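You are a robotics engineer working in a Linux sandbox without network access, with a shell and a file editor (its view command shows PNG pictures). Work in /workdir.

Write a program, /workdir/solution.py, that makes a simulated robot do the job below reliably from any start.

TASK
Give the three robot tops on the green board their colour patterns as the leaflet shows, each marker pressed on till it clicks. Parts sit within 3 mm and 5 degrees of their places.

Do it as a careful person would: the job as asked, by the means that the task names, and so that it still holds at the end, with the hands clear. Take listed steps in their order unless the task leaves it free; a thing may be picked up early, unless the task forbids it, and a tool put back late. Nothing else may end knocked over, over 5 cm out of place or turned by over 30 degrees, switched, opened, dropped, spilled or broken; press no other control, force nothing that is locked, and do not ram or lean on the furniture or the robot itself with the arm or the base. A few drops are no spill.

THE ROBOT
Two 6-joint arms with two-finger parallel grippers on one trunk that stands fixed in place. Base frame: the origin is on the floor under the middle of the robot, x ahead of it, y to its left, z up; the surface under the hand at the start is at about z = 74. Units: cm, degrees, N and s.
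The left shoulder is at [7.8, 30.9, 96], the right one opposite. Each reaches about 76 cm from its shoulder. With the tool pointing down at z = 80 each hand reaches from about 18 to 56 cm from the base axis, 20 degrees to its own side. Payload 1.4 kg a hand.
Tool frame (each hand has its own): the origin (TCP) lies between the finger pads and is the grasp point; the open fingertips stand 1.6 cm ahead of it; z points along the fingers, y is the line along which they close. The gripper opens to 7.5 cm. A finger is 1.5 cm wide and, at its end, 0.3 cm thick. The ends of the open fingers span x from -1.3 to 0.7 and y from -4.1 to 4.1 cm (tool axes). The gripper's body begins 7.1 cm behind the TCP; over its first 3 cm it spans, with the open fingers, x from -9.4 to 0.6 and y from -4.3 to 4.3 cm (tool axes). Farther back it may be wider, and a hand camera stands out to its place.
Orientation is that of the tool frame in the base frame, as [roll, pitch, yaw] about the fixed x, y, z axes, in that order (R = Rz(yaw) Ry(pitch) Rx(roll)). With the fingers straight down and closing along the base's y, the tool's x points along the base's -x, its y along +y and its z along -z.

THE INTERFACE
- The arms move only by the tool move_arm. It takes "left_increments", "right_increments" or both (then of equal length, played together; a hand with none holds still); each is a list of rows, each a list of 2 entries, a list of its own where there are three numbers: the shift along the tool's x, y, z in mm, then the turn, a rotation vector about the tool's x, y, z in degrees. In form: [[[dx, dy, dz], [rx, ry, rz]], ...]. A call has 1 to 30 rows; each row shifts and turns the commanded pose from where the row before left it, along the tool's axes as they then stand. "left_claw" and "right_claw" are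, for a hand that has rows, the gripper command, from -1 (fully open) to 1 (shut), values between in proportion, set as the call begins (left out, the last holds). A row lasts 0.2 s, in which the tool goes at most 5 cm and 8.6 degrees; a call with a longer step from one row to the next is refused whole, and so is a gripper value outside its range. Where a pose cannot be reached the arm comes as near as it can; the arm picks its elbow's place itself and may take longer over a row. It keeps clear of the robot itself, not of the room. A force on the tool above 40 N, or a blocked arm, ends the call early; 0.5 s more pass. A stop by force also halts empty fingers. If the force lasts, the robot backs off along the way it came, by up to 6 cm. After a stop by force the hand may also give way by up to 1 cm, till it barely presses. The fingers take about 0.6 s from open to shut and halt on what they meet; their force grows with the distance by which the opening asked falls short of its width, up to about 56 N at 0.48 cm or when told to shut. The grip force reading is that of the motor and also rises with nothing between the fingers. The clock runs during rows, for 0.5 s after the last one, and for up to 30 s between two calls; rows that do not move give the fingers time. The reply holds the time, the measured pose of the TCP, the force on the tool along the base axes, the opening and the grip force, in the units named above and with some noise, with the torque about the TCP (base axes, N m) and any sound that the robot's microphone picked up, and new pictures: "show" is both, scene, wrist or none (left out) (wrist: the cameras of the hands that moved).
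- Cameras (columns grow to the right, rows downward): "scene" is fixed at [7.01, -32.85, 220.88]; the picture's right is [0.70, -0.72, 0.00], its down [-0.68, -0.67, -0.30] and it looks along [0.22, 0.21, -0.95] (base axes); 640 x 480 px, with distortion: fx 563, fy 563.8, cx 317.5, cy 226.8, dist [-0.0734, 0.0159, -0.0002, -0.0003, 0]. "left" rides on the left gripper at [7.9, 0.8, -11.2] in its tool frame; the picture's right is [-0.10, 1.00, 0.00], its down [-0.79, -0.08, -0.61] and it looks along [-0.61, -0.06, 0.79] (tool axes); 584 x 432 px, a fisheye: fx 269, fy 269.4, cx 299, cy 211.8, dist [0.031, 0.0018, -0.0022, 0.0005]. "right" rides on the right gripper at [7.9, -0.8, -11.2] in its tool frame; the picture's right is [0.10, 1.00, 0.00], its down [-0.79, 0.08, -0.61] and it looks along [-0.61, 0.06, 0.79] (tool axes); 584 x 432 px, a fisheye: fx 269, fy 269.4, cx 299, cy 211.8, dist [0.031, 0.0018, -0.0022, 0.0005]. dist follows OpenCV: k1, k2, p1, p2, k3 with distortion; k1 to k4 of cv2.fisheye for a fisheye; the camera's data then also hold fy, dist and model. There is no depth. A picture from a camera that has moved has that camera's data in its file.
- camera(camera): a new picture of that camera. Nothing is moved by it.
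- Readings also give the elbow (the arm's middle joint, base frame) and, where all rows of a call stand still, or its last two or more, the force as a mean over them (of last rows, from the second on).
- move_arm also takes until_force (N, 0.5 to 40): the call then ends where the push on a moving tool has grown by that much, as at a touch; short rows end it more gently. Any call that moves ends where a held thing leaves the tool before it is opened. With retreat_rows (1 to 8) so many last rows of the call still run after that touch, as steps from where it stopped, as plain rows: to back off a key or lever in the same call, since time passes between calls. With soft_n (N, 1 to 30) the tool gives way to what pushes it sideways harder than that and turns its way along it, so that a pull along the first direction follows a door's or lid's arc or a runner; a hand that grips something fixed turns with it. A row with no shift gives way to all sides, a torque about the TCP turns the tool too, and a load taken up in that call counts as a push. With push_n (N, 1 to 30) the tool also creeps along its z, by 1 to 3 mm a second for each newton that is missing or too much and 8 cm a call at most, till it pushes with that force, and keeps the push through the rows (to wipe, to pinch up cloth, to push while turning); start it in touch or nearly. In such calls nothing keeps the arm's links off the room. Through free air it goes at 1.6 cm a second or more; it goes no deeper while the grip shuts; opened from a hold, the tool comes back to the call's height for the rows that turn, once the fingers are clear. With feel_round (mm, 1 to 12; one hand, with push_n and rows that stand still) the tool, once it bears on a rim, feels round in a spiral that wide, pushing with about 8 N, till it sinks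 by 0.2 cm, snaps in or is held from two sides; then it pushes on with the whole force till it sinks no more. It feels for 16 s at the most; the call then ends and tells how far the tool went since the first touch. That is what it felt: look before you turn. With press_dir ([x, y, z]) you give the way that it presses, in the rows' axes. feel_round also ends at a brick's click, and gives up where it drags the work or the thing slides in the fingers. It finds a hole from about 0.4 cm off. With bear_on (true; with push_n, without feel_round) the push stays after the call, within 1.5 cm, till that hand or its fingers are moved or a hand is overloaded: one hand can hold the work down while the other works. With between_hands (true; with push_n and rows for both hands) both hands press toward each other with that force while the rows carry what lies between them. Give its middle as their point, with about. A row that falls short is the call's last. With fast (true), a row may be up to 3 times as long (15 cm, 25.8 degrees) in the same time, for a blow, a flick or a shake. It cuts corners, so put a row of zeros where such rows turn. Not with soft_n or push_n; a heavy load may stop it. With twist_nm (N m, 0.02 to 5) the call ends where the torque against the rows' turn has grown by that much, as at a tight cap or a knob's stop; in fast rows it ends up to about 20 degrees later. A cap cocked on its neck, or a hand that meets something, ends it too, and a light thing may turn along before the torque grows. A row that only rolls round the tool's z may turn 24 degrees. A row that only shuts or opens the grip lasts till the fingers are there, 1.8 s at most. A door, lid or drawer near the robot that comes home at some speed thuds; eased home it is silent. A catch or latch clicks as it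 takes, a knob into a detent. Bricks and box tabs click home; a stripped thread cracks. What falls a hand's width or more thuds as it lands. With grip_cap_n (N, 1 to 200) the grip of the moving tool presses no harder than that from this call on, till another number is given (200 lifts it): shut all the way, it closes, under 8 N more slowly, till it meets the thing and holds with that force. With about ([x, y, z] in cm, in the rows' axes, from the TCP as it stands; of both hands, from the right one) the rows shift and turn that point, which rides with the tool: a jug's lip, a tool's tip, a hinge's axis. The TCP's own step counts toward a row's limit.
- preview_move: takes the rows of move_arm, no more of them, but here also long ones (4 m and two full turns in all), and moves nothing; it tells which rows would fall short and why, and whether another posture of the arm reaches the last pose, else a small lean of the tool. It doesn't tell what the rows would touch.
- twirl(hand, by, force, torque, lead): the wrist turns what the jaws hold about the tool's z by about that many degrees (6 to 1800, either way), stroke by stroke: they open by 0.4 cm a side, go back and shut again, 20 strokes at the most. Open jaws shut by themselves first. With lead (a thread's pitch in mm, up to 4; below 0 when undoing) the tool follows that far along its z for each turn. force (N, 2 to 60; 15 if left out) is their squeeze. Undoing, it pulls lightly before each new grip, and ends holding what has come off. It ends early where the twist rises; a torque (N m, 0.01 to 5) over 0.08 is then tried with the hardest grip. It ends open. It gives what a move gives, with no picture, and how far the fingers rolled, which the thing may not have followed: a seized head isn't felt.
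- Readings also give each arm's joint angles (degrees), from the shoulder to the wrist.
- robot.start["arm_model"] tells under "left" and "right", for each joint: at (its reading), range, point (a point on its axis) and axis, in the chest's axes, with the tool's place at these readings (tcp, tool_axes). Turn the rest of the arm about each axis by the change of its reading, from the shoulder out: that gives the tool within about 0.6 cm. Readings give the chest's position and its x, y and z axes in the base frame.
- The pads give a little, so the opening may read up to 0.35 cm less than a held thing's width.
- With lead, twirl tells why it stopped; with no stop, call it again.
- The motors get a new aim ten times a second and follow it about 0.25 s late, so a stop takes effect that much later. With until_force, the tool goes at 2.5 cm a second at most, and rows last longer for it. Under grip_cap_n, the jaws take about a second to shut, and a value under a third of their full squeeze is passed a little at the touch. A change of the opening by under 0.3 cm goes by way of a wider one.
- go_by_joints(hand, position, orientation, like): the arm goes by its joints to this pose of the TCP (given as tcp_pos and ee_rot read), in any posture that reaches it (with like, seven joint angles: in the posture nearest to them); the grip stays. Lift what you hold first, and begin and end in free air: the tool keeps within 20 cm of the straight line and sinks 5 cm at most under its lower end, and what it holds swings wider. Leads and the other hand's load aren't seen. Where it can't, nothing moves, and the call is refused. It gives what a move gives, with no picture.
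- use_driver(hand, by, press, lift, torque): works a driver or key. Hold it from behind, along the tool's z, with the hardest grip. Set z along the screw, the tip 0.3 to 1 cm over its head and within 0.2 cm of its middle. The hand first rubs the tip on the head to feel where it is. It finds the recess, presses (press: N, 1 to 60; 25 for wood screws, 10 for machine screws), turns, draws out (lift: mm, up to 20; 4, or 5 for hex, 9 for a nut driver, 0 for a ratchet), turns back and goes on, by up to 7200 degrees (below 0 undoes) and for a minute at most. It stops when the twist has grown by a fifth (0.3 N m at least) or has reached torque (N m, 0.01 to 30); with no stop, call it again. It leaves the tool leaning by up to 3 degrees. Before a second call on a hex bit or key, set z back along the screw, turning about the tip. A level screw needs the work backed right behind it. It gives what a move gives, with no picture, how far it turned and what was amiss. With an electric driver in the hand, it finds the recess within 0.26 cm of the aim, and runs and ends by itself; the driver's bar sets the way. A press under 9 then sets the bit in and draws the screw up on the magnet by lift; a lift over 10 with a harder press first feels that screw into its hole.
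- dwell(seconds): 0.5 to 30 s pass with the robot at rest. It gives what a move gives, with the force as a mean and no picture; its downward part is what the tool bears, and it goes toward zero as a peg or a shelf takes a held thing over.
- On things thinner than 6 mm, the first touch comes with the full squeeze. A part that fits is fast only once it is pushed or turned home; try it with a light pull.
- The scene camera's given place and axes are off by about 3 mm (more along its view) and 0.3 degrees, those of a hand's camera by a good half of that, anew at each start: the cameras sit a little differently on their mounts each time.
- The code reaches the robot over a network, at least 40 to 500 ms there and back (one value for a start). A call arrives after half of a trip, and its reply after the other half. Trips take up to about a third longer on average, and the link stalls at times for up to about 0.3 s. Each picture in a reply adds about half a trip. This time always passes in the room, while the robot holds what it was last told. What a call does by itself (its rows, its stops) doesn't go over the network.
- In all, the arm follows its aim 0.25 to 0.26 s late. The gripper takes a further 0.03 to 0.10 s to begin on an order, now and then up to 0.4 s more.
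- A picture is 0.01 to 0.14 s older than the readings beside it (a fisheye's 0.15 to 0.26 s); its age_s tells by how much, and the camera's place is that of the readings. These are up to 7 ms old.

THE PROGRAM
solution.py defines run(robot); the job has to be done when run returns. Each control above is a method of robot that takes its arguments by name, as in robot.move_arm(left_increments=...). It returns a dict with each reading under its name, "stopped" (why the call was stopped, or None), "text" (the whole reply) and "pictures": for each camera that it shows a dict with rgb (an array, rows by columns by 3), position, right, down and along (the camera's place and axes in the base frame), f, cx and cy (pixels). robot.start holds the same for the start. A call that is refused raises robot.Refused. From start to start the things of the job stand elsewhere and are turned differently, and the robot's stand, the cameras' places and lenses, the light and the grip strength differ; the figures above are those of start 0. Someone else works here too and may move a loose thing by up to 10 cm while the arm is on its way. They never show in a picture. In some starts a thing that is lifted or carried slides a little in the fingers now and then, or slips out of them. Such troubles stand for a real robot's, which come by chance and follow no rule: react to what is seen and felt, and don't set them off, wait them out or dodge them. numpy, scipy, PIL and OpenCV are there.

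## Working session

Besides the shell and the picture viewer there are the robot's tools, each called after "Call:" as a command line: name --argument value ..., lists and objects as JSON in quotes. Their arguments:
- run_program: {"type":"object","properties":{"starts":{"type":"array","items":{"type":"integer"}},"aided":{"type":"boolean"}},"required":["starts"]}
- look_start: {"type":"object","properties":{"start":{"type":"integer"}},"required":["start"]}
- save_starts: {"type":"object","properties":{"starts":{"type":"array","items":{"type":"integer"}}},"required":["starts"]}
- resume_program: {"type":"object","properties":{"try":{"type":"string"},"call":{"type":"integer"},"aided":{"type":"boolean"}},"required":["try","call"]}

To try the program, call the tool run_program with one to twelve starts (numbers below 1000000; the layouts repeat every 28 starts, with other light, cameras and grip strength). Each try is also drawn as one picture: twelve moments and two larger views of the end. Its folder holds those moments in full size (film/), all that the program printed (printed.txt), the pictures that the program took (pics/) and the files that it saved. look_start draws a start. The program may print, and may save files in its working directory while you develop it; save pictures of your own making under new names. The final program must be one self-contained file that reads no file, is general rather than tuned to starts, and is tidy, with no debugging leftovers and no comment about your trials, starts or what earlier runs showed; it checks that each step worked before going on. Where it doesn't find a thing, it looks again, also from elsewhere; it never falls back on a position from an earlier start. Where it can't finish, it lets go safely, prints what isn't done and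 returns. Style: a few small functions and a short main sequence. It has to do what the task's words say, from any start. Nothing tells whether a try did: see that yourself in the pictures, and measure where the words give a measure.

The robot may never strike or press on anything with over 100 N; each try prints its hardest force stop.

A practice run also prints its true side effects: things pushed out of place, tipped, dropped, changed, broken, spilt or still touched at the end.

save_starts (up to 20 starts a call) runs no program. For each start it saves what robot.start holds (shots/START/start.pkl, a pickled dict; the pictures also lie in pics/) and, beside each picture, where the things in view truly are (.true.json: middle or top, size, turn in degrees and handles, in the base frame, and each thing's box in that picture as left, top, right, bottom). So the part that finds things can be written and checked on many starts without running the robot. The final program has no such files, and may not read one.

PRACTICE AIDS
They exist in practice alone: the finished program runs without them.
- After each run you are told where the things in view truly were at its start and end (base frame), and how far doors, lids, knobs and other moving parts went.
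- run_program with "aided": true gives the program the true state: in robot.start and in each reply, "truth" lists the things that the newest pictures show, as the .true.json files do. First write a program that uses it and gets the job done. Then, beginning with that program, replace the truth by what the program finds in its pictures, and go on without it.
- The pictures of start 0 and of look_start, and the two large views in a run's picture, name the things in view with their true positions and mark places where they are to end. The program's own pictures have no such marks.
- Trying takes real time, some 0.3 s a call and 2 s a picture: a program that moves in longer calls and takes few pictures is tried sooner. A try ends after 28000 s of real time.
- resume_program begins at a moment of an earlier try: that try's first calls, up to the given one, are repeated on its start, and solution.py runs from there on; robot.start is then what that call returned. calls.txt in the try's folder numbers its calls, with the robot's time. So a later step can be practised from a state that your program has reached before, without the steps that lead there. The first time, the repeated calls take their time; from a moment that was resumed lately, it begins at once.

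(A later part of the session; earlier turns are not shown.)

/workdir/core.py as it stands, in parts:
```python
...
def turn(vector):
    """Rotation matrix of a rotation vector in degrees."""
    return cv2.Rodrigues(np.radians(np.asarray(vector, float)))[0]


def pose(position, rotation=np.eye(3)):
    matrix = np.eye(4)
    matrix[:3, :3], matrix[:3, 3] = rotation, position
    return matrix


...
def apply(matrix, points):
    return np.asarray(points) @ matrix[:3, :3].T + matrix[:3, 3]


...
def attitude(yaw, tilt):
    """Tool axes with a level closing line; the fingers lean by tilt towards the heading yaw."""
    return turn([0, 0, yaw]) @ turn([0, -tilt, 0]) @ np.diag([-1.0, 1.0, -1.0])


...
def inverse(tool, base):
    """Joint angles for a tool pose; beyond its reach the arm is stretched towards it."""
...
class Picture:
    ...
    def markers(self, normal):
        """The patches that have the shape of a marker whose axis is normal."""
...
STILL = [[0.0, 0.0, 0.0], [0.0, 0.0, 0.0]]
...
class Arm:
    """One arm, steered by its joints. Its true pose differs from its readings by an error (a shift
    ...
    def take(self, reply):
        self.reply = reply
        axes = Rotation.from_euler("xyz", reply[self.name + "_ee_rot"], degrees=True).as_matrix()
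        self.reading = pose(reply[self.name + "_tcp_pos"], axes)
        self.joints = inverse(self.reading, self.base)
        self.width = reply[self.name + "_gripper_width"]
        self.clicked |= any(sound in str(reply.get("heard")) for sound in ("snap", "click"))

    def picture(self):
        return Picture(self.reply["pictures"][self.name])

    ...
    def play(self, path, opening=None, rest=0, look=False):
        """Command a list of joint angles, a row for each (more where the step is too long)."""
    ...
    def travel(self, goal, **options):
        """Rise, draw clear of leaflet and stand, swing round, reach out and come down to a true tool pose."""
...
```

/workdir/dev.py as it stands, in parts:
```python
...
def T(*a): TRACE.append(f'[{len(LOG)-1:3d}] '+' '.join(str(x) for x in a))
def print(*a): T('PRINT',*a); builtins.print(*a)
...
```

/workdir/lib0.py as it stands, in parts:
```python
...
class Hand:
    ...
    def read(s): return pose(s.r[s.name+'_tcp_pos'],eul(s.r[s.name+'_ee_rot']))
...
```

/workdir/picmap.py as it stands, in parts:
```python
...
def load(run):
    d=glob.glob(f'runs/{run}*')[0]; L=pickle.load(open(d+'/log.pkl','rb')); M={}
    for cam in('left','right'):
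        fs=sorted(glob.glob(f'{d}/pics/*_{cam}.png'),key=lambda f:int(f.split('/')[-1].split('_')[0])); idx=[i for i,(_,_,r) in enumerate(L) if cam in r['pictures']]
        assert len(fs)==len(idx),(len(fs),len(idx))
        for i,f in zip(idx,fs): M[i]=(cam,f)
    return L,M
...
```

View /workdir/tmp/s.png

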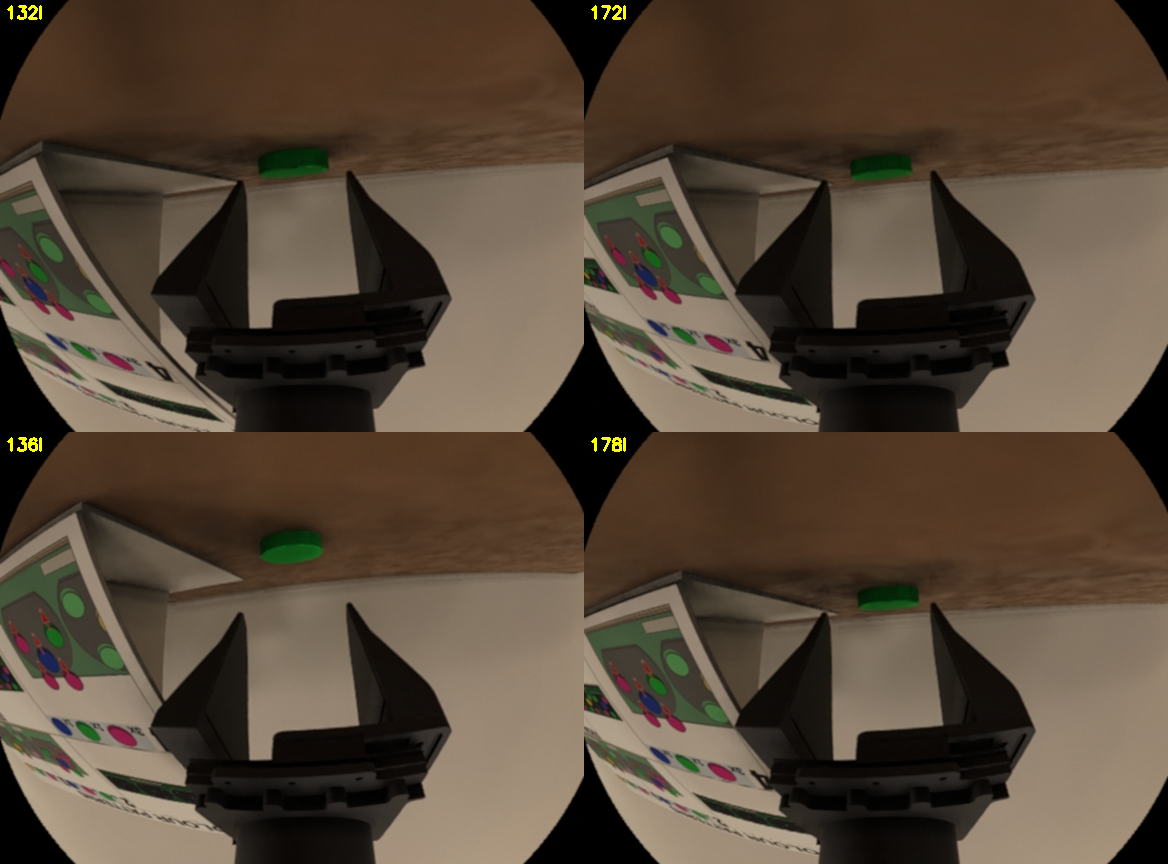

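```bash
cd /workdir && sed -n '124,129p' runs/014_start2/calls.txt | cut -c1-200; python - <<'E'
import pickle,numpy as np
from core import *
L=pickle.load(open('runs/014_start2/log.pkl','rb'))
print([(j['range']) for j in L[0][2]['arm_model']['left']['joints']] if 'joints' in L[0][2]['arm_model']['left'] else L[0][2]['arm_model']['left'])
E
cat > mkexp.py <<'E'
"""python mkexp.py run call exp.py : solution.py = core + state at that call + experiment"""
import sys,pickle,glob,numpy as np
from core import *
L=pickle.load(open(glob.glob(f'runs/{sys.argv[1]}*/log.pkl')[0],'rb')); N=int(sys.argv[2])
def rd(r,n): return pose(r[n+'_tcp_pos'],Rotation.from_euler('xyz',r[n+'_ee_rot'],degrees=True).as_matrix())
C={n:rd(L[0][2],n) for n in('left','right')}; MT={}
for n in C:
    p=L[0][2]['pictures'][n]; MT[n]=(np.linalg.inv(C[n])@pose(p['position'],Rotation.from_matrix(np.c_[p['right'],p['down'],p['along']]).as_matrix())).tolist()
for _,k,r in L[1:N+1]:
    for n in C:
        for s,w in k.get(n+'_increments',[]): C[n]=C[n]@pose(np.array(s)/10,turn(w))
        if r['stopped'] or (n+'_increments' in k and 'out of reach' in r['text']): C[n]=rd(r,n)
pre=f'''
CMD={ {n:c.tolist() for n,c in C.items()} }
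MOUNT={MT}
def make_arms(robot):
    keep=Arm.picture; Arm.picture=lambda s:type('P',(),dict(pose=np.eye(4)))
    arms=[Arm(robot,'left'),Arm(robot,'right')]; Arm.picture=keep
    arms[0].other,arms[1].other=arms[::-1]
    for a in arms: a.command=np.array(CMD[a.name]); a.mount=np.array(MOUNT[a.name])
    return arms
'''
open('solution.py','w').write(open('core.py').read()+pre+open(sys.argv[3]).read()+open('dev.py').read())
E
cat > x1.py <<'E'
def run(robot):
    arm=make_arms(robot)[0]; arm.error=arm.trusted=np.array([-1.7,0.4,0.12,-3.93,-0.57,1.07]); M0=np.array([76.6,25.7,74.5])
    arm.travel(pose([66,26,82],attitude(-3.5,45)),opening=5.8)
    j=np.array([-3.8,72,45,0,91,-1.]); j[3]=180-41-j[1]-j[2]; arm.play([j],rest=3)
    w=apply(arm.command,[-4.4,0,-16.63])-7.4*(turn([0,0,-3.8])@[np.sin(np.radians(41)),0,-np.cos(np.radians(41))])-(arm.base+turn([0,0,-3.8])@[2,0,0])
    span=np.linalg.norm(w); u=w/span; full=26.4+np.hypot(24.5,6)
    for gap in (1.9,1.3,0.8,0.5,0.3,0.15,0.05,0,-0.05,-0.1,-0.2,-0.35,-0.35,-0.2,0,0.1,0.3):
        d=(full-gap-span)*u; span=full-gap; s=np.round(10*arm.command[:3,:3].T@d/2,1)
        arm.take(robot.move_arm(left_increments=[[s.tolist(),[0,0,0]]]*2+[STILL]*5,show='wrist')); arm.command=arm.command@pose(s/5)
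        P=arm.picture(); Rc=turn([0,-4,0])@P.pose[:3,:3]
        s=min([s for s in P.markers(Rc[2]) if s.kind=='green'],key=lambda s:s.distance)
        tool=pose(M0-Rc@s.ray*s.distance*0.99,Rc)@np.linalg.inv(arm.mount)
        print(gap,'J',arm.reply['left_joint angles'][1:5],'read',arm.reading[:3,3],'-cmd',arm.reading[:3,3]-arm.command[:3,3],'true',tool[:3,3],'d',tool[:3,3]-arm.reading[:3,3],arm.reply['stopped'],'out of reach' in arm.reply['text'])
E
python mkexp.py 014 125 x1.py
```

```text
124 329.8 s move_arm
125 332.1 s move_arm
126 337.4 s move_arm
127 340.3 s move_arm
128 342.6 s move_arm
129 345.4 s move_arm
{'at': [6.86, 0.87, 0.0, 102.24, 76.66, 90.02, 6.66], 'range': [[-148.0, 173.0], [-88.0, 118.0], [0.0, 0.0], [2.0, 175.0], [-88.0, 88.0], [2.0, 178.0], [-118.0, 118.0]], 'point': [[6.0, 30.0, -4.09], [7.99, 29.76, 0.0], [7.99, 29.76, 0.0], [8.38, 29.71, 26.4], [33.42, 26.7, 26.68], [37.38, 26.22, 19.3], [33.47, 26.7, 15.75]], 'axis': [[0.0, 0.0, -1.0], [0.1195, 0.9928, 0.0], [0.0, 0.0, 0.0], [0.1195, 0.9928, 0.0], [0.1195, 0.9928, 0.0], [0.9928, -0.1195, 0.0041], [-0.0041, 0.0001, 1.0]], 'slides': [False, False, False, False, False, False, False], 'tcp': [29.12, 26.71, 2.64], 'tool_axes': [[-1.0, 0.0035, -0.0041], [0.0035, 1.0, 0.0], [0.0041, -0.0001, -1.0]]}
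```

Call:
resume_program --try "014_start2" --call 125 --aided true

```text
start 2: the program ran to its end; ended at 373 s after 19 calls; force stops 0; side effects: none; picture: runs/015_start2/film.png
truly, at the start (base frame, cm): team marker middle [36.6, -9.8, 74.5], turned -5.0 degrees; number marker middle [63.6, 28.4, 74.5], turned 63.0 degrees; number marker middle [31.7, -27.6, 74.5], turned 52.0 degrees; number marker middle [76.6, 25.7, 74.5], turned -175.0 degrees; number marker middle [27.6, -4.5, 74.5], turned 9.0 degrees; team marker middle [29.7, 15.0, 74.5], turned 36.0 degrees; number marker middle [36.4, 50.6, 74.5], turned 166.0 degrees; number marker middle [67.9, -30.5, 74.5], turned -157.0 degrees; number marker middle [33.9, 40.2, 74.5], turned -8.0 degrees; number marker middle [51.9, 38.9, 74.5], turned -121.0 degrees; team marker middle [32.8, 26.4, 74.5], turned -4.0 degrees; number marker middle [48.2, -36.7, 74.5], turned -176.0 degrees; number marker middle [29.4, -11.8, 74.5], turned 115.0 degrees; number marker middle [56.0, 49.9, 74.5], turned -96.0 degrees; number marker middle [40.9, -31.4, 74.5], turned 147.0 degrees
truly, at the end (base frame, cm): team marker middle [36.6, -9.8, 74.5], turned -5.0 degrees; number marker middle [55.3, 9.5, 76.4], turned 83.0 degrees; number marker middle [31.7, -27.6, 74.5], turned 52.0 degrees; number marker middle [76.6, 25.7, 74.5], turned -175.0 degrees; number marker middle [27.6, -4.5, 74.5], turned 9.0 degrees; team marker middle [49.8, 6.0, 76.4], turned 39.0 degrees; number marker middle [55.3, 27.8, 76.4], turned 128.0 degrees; number marker middle [67.9, -30.5, 74.5], turned -157.0 degrees; number marker middle [46.3, 29.8, 76.4], turned -38.0 degrees; number marker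 middle [46.3, 18.8, 76.4], turned -126.0 degrees; team marker middle [49.8, 24.3, 76.4], turned -3.0 degrees; number marker middle [48.2, -36.7, 74.5], turned -176.0 degrees; number marker middle [29.4, -11.8, 74.5], turned 115.0 degrees; number marker middle [55.3, 20.8, 76.4], turned -128.0 degrees; number marker middle [40.9, -31.4, 74.5], turned 147.0 degrees; leaflet middle [76.6, -1.6, 87.3], turned -88.0 degrees
1.9 J [70.7, 0.0, 43.9, 21.7] read [71.01 25.64 79.59] -cmd [ 1.03 -0.32  2.22] true [70.12 25.83 80.84] d [-0.89  0.19  1.25] None False
1.3 J [73.3, 0.0, 40.3, 24.2] read [70.9  25.67 78.59] -cmd [ 0.31 -0.25  1.2 ] true [69.8  25.86 79.8 ] d [-1.1   0.19  1.21] None False
0.8 J [75.7, 0.0, 35.1, 26.8] read [71.42 25.66 78.71] -cmd [ 0.33 -0.22  1.28] true [70.25 25.87 79.88] d [-1.17  0.21  1.17] None False
0.5 J [77.9, 0.0, 29.4, 29.1] read [72.23 25.62 79.49] -cmd [ 0.84 -0.24  2.04] true [70.89 25.87 80.69] d [-1.34  0.25  1.2 ] None False
0.3 J [80.5, 0.0, 24.4, 31.9] read [72.34 25.59 79.25] -cmd [ 0.76 -0.27  1.78] true [70.57 25.9  80.43] d [-1.77  0.31  1.18] None False
0.15 J [83.0, 0.0, 21.1, 34.4] read [71.94 25.64 78.2 ] -cmd [ 0.2  -0.21  0.73] true [69.88 25.92 79.27] d [-2.06  0.28  1.07] None False
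0.05 J [83.7, 0.0, 18.9, 34.9] read [72.28 25.64 78.68] -cmd [ 0.44 -0.21  1.2 ] true [70.42 25.92 79.81] d [-1.86  0.28  1.13] None False
0 J [83.7, 0.0, 18.9, 34.9] read [72.29 25.65 78.69] -cmd [ 0.39 -0.19  1.22] true [70.41 25.93 79.82] d [-1.88  0.28  1.13] None False
-0.05 J [83.8, 0.0, 18.8, 34.9] read [72.3  25.66 78.69] -cmd [ 0.35 -0.18  1.22] true [70.43 25.94 79.82] d [-1.87  0.28  1.13] None False
-0.1 J [83.8, 0.0, 18.8, 35.0] read [72.31 25.66 78.69] -cmd [ 0.3  -0.18  1.23] true [70.51 25.96 79.79] d [-1.8  0.3  1.1] None False
-0.2 J [83.8, 0.0, 18.7, 35.0] read [72.31 25.67 78.69] -cmd [ 0.2  -0.16  1.22] true [70.46 25.97 79.81] d [-1.85  0.3   1.12] None False
-0.35 J [83.8, 0.0, 18.7, 35.0] read [72.32 25.68 78.69] -cmd [ 0.05 -0.15  1.21] true [70.51 25.98 79.8 ] d [-1.81  0.3   1.11] None True
-0.35 J [83.9, 0.0, 18.6, 35.0] read [72.32 25.68 78.69] -cmd [ 0.05 -0.15  1.21] true [70.51 25.99 79.8 ] d [-1.81  0.31  1.11] None False
-0.2 J [85.2, 0.0, 20.3, 35.5] read [71.06 25.78 76.  ] -cmd [-1.05 -0.05 -1.47] true [68.66 26.04 76.98] d [-2.4   0.26  0.98] None False
0 J [81.2, 0.0, 27.4, 30.8] read [71.39 25.75 76.81] -cmd [-0.52 -0.09 -0.65] true [69.5  26.03 77.23] d [-1.89  0.28  0.42] None False
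0.1 J [79.9, 0.0, 29.6, 29.7] read [71.31 25.77 77.03] -cmd [-0.5  -0.08 -0.42] true [69.76 26.03 78.12] d [-1.55  0.26  1.09] None False
0.3 J [78.4, 0.0, 32.7, 28.1] read [71.12 25.77 77.07] -cmd [-0.49 -0.08 -0.37] true [69.74 26.05 78.17] d [-1.38  0.28  1.1 ] None False
{} real 59 pics 18
```

```bash
cd /workdir && cat > an36.py <<'E'
import sys,pickle,glob,numpy as np
from core import *
np.set_printoptions(precision=2,suppress=True,linewidth=220)
L=pickle.load(open(glob.glob(f'runs/014*/log.pkl')[0],'rb'))
def rd(r,n): return pose(r[n+'_tcp_pos'],Rotation.from_euler('xyz',r[n+'_ee_rot'],degrees=True).as_matrix())
base=np.array([6,30,96.])
def gap(tool):
    wrist = apply(tool, [-4.4, 0, -16.63]) - base
    waist = np.degrees(np.arctan2(wrist[1], wrist[0]))
    wrist, x, z = np.array([wrist, tool[:3, 0], tool[:3, 2]]) @ turn([0, 0, waist])
    dip = np.arctan2(-z[2], z[0])
    return 26.4+np.hypot(24.5,6)-np.hypot(wrist[0] - 2 - 7.4 * np.cos(dip), wrist[2] + 7.4 * np.sin(dip))
n='left'; C=rd(L[0][2],n)
for i,(_,k,r) in enumerate(L[1:],1):
    G=[]
    for s,w in k.get(n+'_increments',[]): C=C@pose(np.array(s)/10,turn(w)); G.append(gap(C))
    J=r['left_joint angles']
    if 104<i<216 and G and (J[3]<21 or i<140): print(i,np.array(G),'J',J[1],J[3],J[4],'cmd',inverse(C,base)[1:4],'S' if r['stopped'] else '',[v for a,v in r.items() if 'out of reach' in a] or '')
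    if r['stopped'] or (n+'_increments' in k and 'out of reach' in r['text']): C=rd(r,n)
print(L[130][2]['text'][-500:])
E
python an36.py | cut -c1-260
```

```text
105 [1.65 2.29 2.74 3.21 3.68 4.15 4.64 5.12 5.6  2.64 0.07 0.21] J 76.0 20.9 60.1 cmd [73.99 24.08 59.49]  
106 [0.75 0.75 0.59 0.56 0.53 0.52 0.51 0.51 0.51 0.51] J 75.1 27.8 54.6 cmd [75.88 29.92 52.88]  
107 [0.43 0.43 0.41 0.4  0.39 0.39 0.39 0.39 0.39] J 78.4 27.4 52.7 cmd [79.46 27.8  51.42]  
108 [0.24 0.24 0.23 0.22 0.21 0.2  0.2  0.2  0.2 ] J 81.9 21.1 55.5 cmd [81.22 23.75 53.73]  
109 [0.26 0.23 0.23 0.18 0.18 0.17 0.18 0.17 0.17 0.17] J 79.0 24.3 54.6 cmd [81.07 23.1  54.53]  
110 [0.24 0.19 0.19 0.19 0.18 0.18 0.18 0.17 0.17 0.17] J 80.2 24.5 54.4 cmd [81.41 23.15 54.27]  
111 [0.25 0.25 0.16 0.15 0.14 0.14 0.13 0.13 0.13] J 82.6 20.8 52.7 cmd [84.23 21.84 52.61]  
112 [ 0.09 -0.11 -0.13 -0.15 -0.15  0.24  0.6   0.85  1.    1.12] J 67.9 37.4 50.8 cmd [70.13 37.71 51.73]  
113 [1.7  1.7  1.46 1.41 1.37 1.35 1.33 1.33 1.33 1.33] J 69.4 41.0 47.5 cmd [71.03 39.87 46.94]  
114 [1.65 1.65 1.4  1.35 1.31 1.29 1.28 1.28 1.28] J 72.3 39.4 46.5 cmd [73.37 39.31 45.  ]  
115 [1.81 1.81 1.55 1.49 1.45 1.42 1.41 1.41 1.41] J 73.4 41.6 42.1 cmd [75.52 40.6  41.45]  
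116 [1.65 1.76 1.76 1.49 1.43 1.4  1.36 1.36 1.36 1.36] J 73.1 41.0 43.8 cmd [74.65 40.09 42.82]  
117 [1.36 1.36 1.36 1.36 1.36 1.36] J 73.1 41.0 43.6 cmd [74.65 40.09 42.82]  
118 [1.13 0.96 0.77 0.52 3.55 6.41 6.68 6.9  7.06 7.18 7.27 7.3  6.89 6.82 6.72 5.72] J 50.3 69.3 34.6 cmd [51.86 68.22 35.79]  
119 [7.01 7.01 6.48 6.35 6.27 6.22 6.2  6.2  6.2  6.2 ] J 52.4 71.5 30.8 cmd [53.78 70.5  29.92]  
120 [6.87 6.87 6.34 6.23 6.14 6.09 6.06 6.06 6.06] J 54.1 71.0 29.5 cmd [55.53 69.85 28.75]  
121 [7.02 7.02 6.49 6.37 6.29 6.23 6.21 6.21 6.21] J 54.9 72.0 27.7 cmd [56.48 70.54 27.1 ]  
122 [6.54 6.54 6.54 6.54] J 55.3 72.0 27.4 cmd [57.46 72.08 27.92]  
123 [6.51 6.51] J 55.2 72.1 27.3 cmd [56.17 71.93 27.79]  
124 [6.51 6.51 6.51] J 55.2 72.1 27.3 cmd [56.17 71.93 27.79]  
125 [6.19 6.03 5.83 5.69 5.69 5.69 5.69] J 51.9 69.1 33.9 cmd [50.29 68.06 34.79]  
126 [ 5.58  6.87  8.72 10.56 12.34 14.06 15.7  17.22 13.69 10.72  7.76  4.8   1.87 -0.1  -0.1 ] J 87.3 19.5 24.5 cmd [86.74 16.95 24.82] S 
127 [0.03 0.   0.01 0.01 0.01] J 80.1 16.6 22.3 cmd [87.01 16.95 24.76] S 
128 [0.02 0.01 0.01 0.01 0.01] J 83.1 26.8 22.3 cmd [87.06 16.95 24.76]  
129 [0.04 0.04 0.03 0.02 0.01 0.01 0.01 0.01 0.01 0.01] J 82.8 30.0 20.8 cmd [89.73 16.95 22.03]  
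130 [-0.91 -0.91 -0.92 -0.93 -0.93 -0.93 -0.94 -0.94 -0.94] J 90.0 18.4 25.4 cmd [90.31 16.95 20.32]  ['row 1 (row 1: the arm is stretched; short by 1.0 cm and 2.0 degrees)']
131 [0.1  0.05 0.02 0.01 0.01 0.01 0.01] J 87.1 15.9 25.2 cmd [87.12 16.95 24.65]  
132 [0.07 0.07 0.02 0.02 0.01 0.02 0.02 0.02 0.02 0.02] J 91.5 14.8 23.1 cmd [89.86 16.95 21.93]  
133 [-0.06 -0.06 -0.05 -0.05 -0.04 -0.04 -0.04 -0.04 -0.04] J 92.5 16.7 23.0 cmd [89.89 16.95 21.9 ]  
134 [-0.24 -0.66 -0.66 -0.59 -0.56 -0.55 -0.53 -0.53 -0.53 -0.53] J 88.5 17.6 23.2 cmd [87.84 16.95 23.26]  ['row 2 (row 2: the arm is stretched; short by 3.4 cm and 2.0 degrees)']
135 [0.01 0.01 0.02 0.01] J 83.9 15.9 26.6 cmd [87.   16.95 24.78]  
136 [0.08 0.08 0.03 0.03 0.01 0.01 0.01 0.01 0.01 0.01] J 86.0 19.8 22.0 cmd [89.73 16.95 22.07]  
137 [0.12 0.12 0.1  0.08 0.07 0.07 0.07 0.07 0.07] J 85.5 21.9 19.1 cmd [90.69 19.7  18.27]  
138 [0.28 0.28 0.23 0.2  0.18 0.17 0.16 0.16 0.16] J 85.6 26.2 16.2 cmd [90.7  22.83 15.53]  
139 [ 0.1   0.1   0.06  0.03  0.   -0.   -0.01 -0.01 -0.01] J 89.6 20.1 15.4 cmd [96.06 16.95 16.12]  
143 [ 0.1   0.1   0.06  0.02 -0.01 -0.01 -0.02 -0.02 -0.02] J 91.1 16.7 19.6 cmd [94.47 16.95 18.34]  
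145 [ 0.03  0.03 -0.   -0.03 -0.04 -0.06 -0.06 -0.06 -0.06] J 89.7 18.6 19.2 cmd [94.04 16.95 19.  ]  
154 [-0.05 -0.05 -0.08 -0.09 -0.11 -0.11 -0.12 -0.12 -0.12] J 88.0 15.7 20.8 cmd [93.9  16.95 19.83]  
158 [ 0.08  0.08  0.05  0.02  0.01 -0.   -0.   -0.   -0.  ] J 89.7 18.2 20.8 cmd [98.2  16.95 16.67]  
160 [0.16 0.16 0.11 0.09 0.08 0.07 0.06 0.06 0.06 0.06] J 87.8 20.3 20.9 cmd [92.86 19.35 19.64]  
161 [ 0.13  0.08  0.08  0.03  0.   -0.01 -0.01 -0.02 -0.02 -0.02] J 88.5 20.5 20.4 cmd [95.   16.95 19.75]  
162 [ 0.05 -0.07 -0.07 -0.12 -0.14 -0.16 -0.16 -0.16 -0.16 -0.16] J 90.8 17.1 22.2 cmd [94.8  16.95 19.78]  
163 [-0.13 -0.25 -0.25 -0.32 -0.33 -0.34 -0.35 -0.35 -0.35 -0.35] J 88.7 15.5 21.5 cmd [94.12 16.95 20.14]  
164 [ 0.13  0.13  0.   -0.03 -0.05 -0.06 -0.06 -0.06 -0.06] J 91.8 18.3 18.1 cmd [95.91 16.95 18.95]  
166 [0.17 0.18 0.1  0.06 0.01 0.01] J 85.3 19.9 23.8 cmd [90.44 16.95 24.63]  
168 [-0.21 -0.21 -0.23 -0.24 -0.25 -0.25 -0.24 -0.24 -0.24] J 86.9 13.9 23.0 cmd [94.14 16.95 20.61]  
169 [0.28 0.28 0.22 0.17 0.14 0.13 0.12 0.12 0.12] J 88.5 20.8 19.0 cmd [95.63 21.44 15.63]  
170 [0.2  0.2  0.14 0.1  0.07 0.05 0.05 0.05 0.05] J 88.9 20.1 19.2 cmd [99.53 18.58 14.66]  
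173 [-0.01 -0.01 -0.1  -0.13 -0.14 -0.16 -0.17 -0.17 -0.17] J 91.5 15.9 19.7 cmd [96.52 16.95 19.02]  
174 [0.08 0.2  0.2  0.09 0.07 0.05 0.05 0.04 0.04 0.04] J 89.2 20.7 16.8 cmd [95.7  18.24 18.89]  
179 [-0.21 -0.21 -0.22 -0.22 -0.21 -0.21 -0.21 -0.21 -0.21] J 90.0 19.0 20.6 cmd [94.73 16.95 21.53]  
180 [-0.23 -0.44 -0.44 -0.36 -0.36 -0.34 -0.35 -0.34 -0.34 -0.34] J 86.7 16.6 24.2 cmd [94.14 16.95 21.97]  ['row 2 (row 2: the arm is stretched; short by 2.2 cm and 2.0 degrees)']
181 [0.02 0.02 0.02] J 87.4 19.1 23.2 cmd [87.57 17.14 24.88]  
182 [0.07 0.07 0.03 0.02 0.01 0.02 0.02 0.02 0.02 0.02] J 89.0 17.4 25.1 cmd [89.91 16.95 21.87]  
183 [-0.09 -0.29 -0.29 -0.33 -0.33 -0.33 -0.34 -0.34 -0.34 -0.34] J 85.8 17.2 23.8 cmd [90.57 16.95 20.61]  ['row 2 (row 2: the arm is stretched; short by 1.3 cm and 1.0 degrees)']
184 [0.05 0.01 0.01] J 89.0 17.0 27.6 cmd [87.2  16.95 24.6 ]  
186 [-0.18 -0.52 -0.52 -0.48 -0.53 -0.53 -0.53 -0.54 -0.54 -0.54 -0.54] J 86.2 17.6 22.8 cmd [90.52 16.95 20.4 ]  ['row 2 (row 2: the arm is stretched; short by 2.2 cm and 2.0 degrees)']
187 [0.01 0.01 0.01] J 88.2 17.7 26.5 cmd [87.26 16.95 24.54]  
188 [0.07 0.07 0.02 0.02 0.02 0.01 0.01 0.01 0.01 0.01] J 89.3 18.5 22.4 cmd [89.87 16.95 21.9 ]  
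189 [-0.18 -0.18 -0.19 -0.18 -0.18 -0.18 -0.18 -0.18 -0.18] J 90.5 16.6 23.6 cmd [90.34 16.95 21.08]  
190 [-0.24 -0.44 -0.44 -0.45 -0.45 -0.45 -0.46 -0.45 -0.45 -0.45] J 86.8 15.9 24.2 cmd [89.93 16.95 21.07]  ['row 2 (row 2: the arm is stretched; short by 1.8 cm and 2.0 degrees)']
191 [0.02 0.01 0.01] J 87.6 17.3 24.5 cmd [87.66 16.95 24.99]  
193 [-0.46 -0.46 -0.47 -0.47 -0.48 -0.48 -0.48 -0.48 -0.48] J 88.7 18.4 23.8 cmd [90.62 16.95 20.53]  ['row 1 (row 1: the arm is stretched; short by 0.8 cm and 2.0 degrees)']
194 [0.07 0.01 0.01 0.01 0.01] J 87.4 16.5 27.2 cmd [87.24 16.95 24.54]  
195 [0.07 0.07 0.03 0.02 0.01 0.01 0.01 0.01 0.01 0.01] J 89.6 18.1 21.7 cmd [89.88 16.95 21.9 ]  
196 [-0.09 -0.09 -0.09 -0.09 -0.08 -0.08 -0.08 -0.08 -0.08] J 88.1 16.2 23.6 cmd [90.29 16.95 21.28]  
197 [ 0.07  0.07 -0.   -0.02 -0.03 -0.04 -0.04 -0.04 -0.04] J 92.7 14.8 22.1 cmd [91.82 16.95 19.89]  
198 [ 0.   -0.12 -0.12 -0.15 -0.15 -0.15 -0.15 -0.15 -0.15 -0.15] J 89.0 16.7 24.1 cmd [90.75 16.95 20.77]  
199 [-0.13 -0.22 -0.22 -0.29 -0.31 -0.32 -0.32 -0.32 -0.32 -0.32] J 90.7 15.3 23.3 cmd [91.31 16.95 19.97]  ['row 6 (row 6: the arm is stretched; short by 0.6 cm and 1.0 degrees)']
200 [0.06 0.01 0.01 0.01 0.01] J 86.1 18.0 24.1 cmd [87.22 16.95 24.57]  
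202 [-0.02 -0.19 -0.19 -0.14 -0.13 -0.13 -0.12 -0.13 -0.13 -0.13] J 89.0 15.7 21.4 cmd [90.42 16.95 21.19]  
203 [0.22 0.22 0.17 0.16 0.16 0.15 0.15 0.15 0.15] J 89.5 20.8 17.0 cmd [89.09 22.62 17.36]  
206 [-0.02 -0.02 -0.02  0.    0.    0.01  0.01  0.01  0.01] J 89.7 14.8 21.3 cmd [93.19 16.95 19.2 ]  
207 [ 0.07 -0.16 -0.2  -0.21 -0.12] J 87.9 17.9 26.5 cmd [86.96 16.95 26.39]  
208 [-0.13 -0.14 -0.1  -0.09 -0.09 -0.08 -0.07 -0.07 -0.07 -0.07] J 91.6 15.3 24.0 cmd [89.15 16.95 23.31]  
209 [-0.23 -0.5  -0.5  -0.4  -0.38 -0.37 -0.36 -0.35 -0.35 -0.35] J 87.8 16.7 24.6 cmd [88.94 16.95 23.23]  ['row 2 (row 2: the arm is stretched; short by 1.7 cm and 2.0 degrees)']
212 [ 0.01  0.01 -0.01 -0.03 -0.04 -0.05 -0.05 -0.05 -0.05] J 90.4 16.5 22.8 cmd [92.28 16.95 19.51]  
213 [ 0.01 -0.05 -0.05 -0.14 -0.16 -0.18 -0.18 -0.18 -0.18 -0.18] J 88.1 15.7 23.1 cmd [92.04 16.95 19.52]  
214 [ 0.18  0.18  0.   -0.03 -0.06 -0.08 -0.08 -0.08 -0.08] J 90.3 19.3 16.2 cmd [93.87 16.95 18.06]  
by 1.0 cm and 2.0 degrees)
right_tcp_pos: [26.52, -45.1, 99.0]
right_ee_rot: [-179.8, -3.2, 141.0]
right_wrist_force: [1.0, 0.6, -0.2]
right_ft_torque: [0.01, -0.02, 0.02]
right_gripper_width: 0.52
right_finger_force: 0.2
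right_joint angles: [-36.7, 8.6, 0.0, 93.6, 80.9, 90.1, 2.3]
right_elbow: [10.69, -33.45, 121.99]
left joints allow a turn about the tool's z of: [120.0, -120.0]
chest position: [-0.01, -0.02, 96.0]
chest axes: [[1.0, 0.0, 0.0], [0.0, 1.0, 0.0], [0.0, 0.0, 1.0]]
stops so far: 2
```

```bash
cd /workdir && python - <<'E'
import pickle,json,glob
d=json.load(open(glob.glob('shots/2/pics/*scene.true.json')[0]))
for t in d if isinstance(d,list) else d['things']:
    if 'marker' not in t['name']: print(t)
import numpy as np
LAY=pickle.load(open('tmp/layouts.pkl','rb'))
for k in range(28):
    d=json.load(open(glob.glob(f'shots/{k}/pics/*scene.true.json')[0])); d=d if isinstance(d,list) else d['things']
    lf=[t for t in d if 'leaflet' in t['name']]
    (bx,by),ms=LAY[k]
    far=[(round(float(np.hypot(p[0]-6,abs(p[1])-30)),1),p[:2].round().tolist()) for c,p in ms if np.hypot(p[0]-6,abs(p[1])-30)>59]
    print(k,bx,round(by),[(t['centre'][:2],t.get('turn')) for t in lf],far)
E
```

```text
0 49.5 -8 [] [(60.7, [66.0, -39.0]), (60.8, [63.0, 8.0])]
1 49.5 1 [] [(59.6, [64.0, 15.0]), (66.6, [71.0, 43.0])]
2 49.5 6 [] [(61.9, [68.0, -30.0]), (70.7, [77.0, 26.0])]
3 49.5 -14 [([73.3, -14.7], None)] [(65.2, [64.0, -60.0]), (59.3, [65.0, 26.0])]
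4 44.5 -4 [] [(59.1, [59.0, -3.0])]
5 49.5 2 [] [(65.0, [71.0, -28.0])]
6 49.5 6 [] [(60.8, [62.0, -8.0])]
7 39.5 2 [([69.8, -8.7], None)] []
8 39.5 -9 [([67.6, -11.6], None)] [(62.7, [68.0, 20.0])]
9 44.5 1 [] []
10 49.5 -9 [] [(62.1, [62.0, -4.0]), (59.7, [66.0, 28.0])]
11 44.5 6 [] [(60.9, [63.0, 52.0])]
12 49.5 6 [] [(59.6, [63.0, 48.0])]
13 39.5 -4 [([70.3, 2.9], None)] []
14 44.5 -4 [([75.1, -9.0], None)] [(63.6, [70.0, 26.0]), (68.1, [73.0, 19.0])]
15 44.5 -15 [([72.3, -17.1], None)] [(63.0, [68.0, 18.0]), (61.7, [65.0, -48.0])]
16 44.5 -14 [] [(59.3, [59.0, 4.0])]
17 44.5 -4 [] [(61.7, [67.0, 22.0])]
18 39.5 2 [([69.5, -2.7], None)] []
19 44.5 -13 [([75.7, -13.3], None)] [(60.3, [59.0, -2.0])]
20 44.5 2 [([74.5, -5.6], None)] []
21 44.5 -3 [([74.4, -2.4], None)] []
22 39.5 -8 [([69.1, -8.1], None)] []
23 49.5 -13 [] [(63.3, [69.0, 26.0]), (68.8, [71.0, -51.0])]
24 49.5 -14 [] [(60.9, [67.0, 30.0])]
25 39.5 1 [] []
26 44.5 -3 [] [(59.2, [65.0, 23.0])]
27 49.5 -5 [] [(59.9, [66.0, -23.0]), (65.6, [71.0, -36.0])]
```

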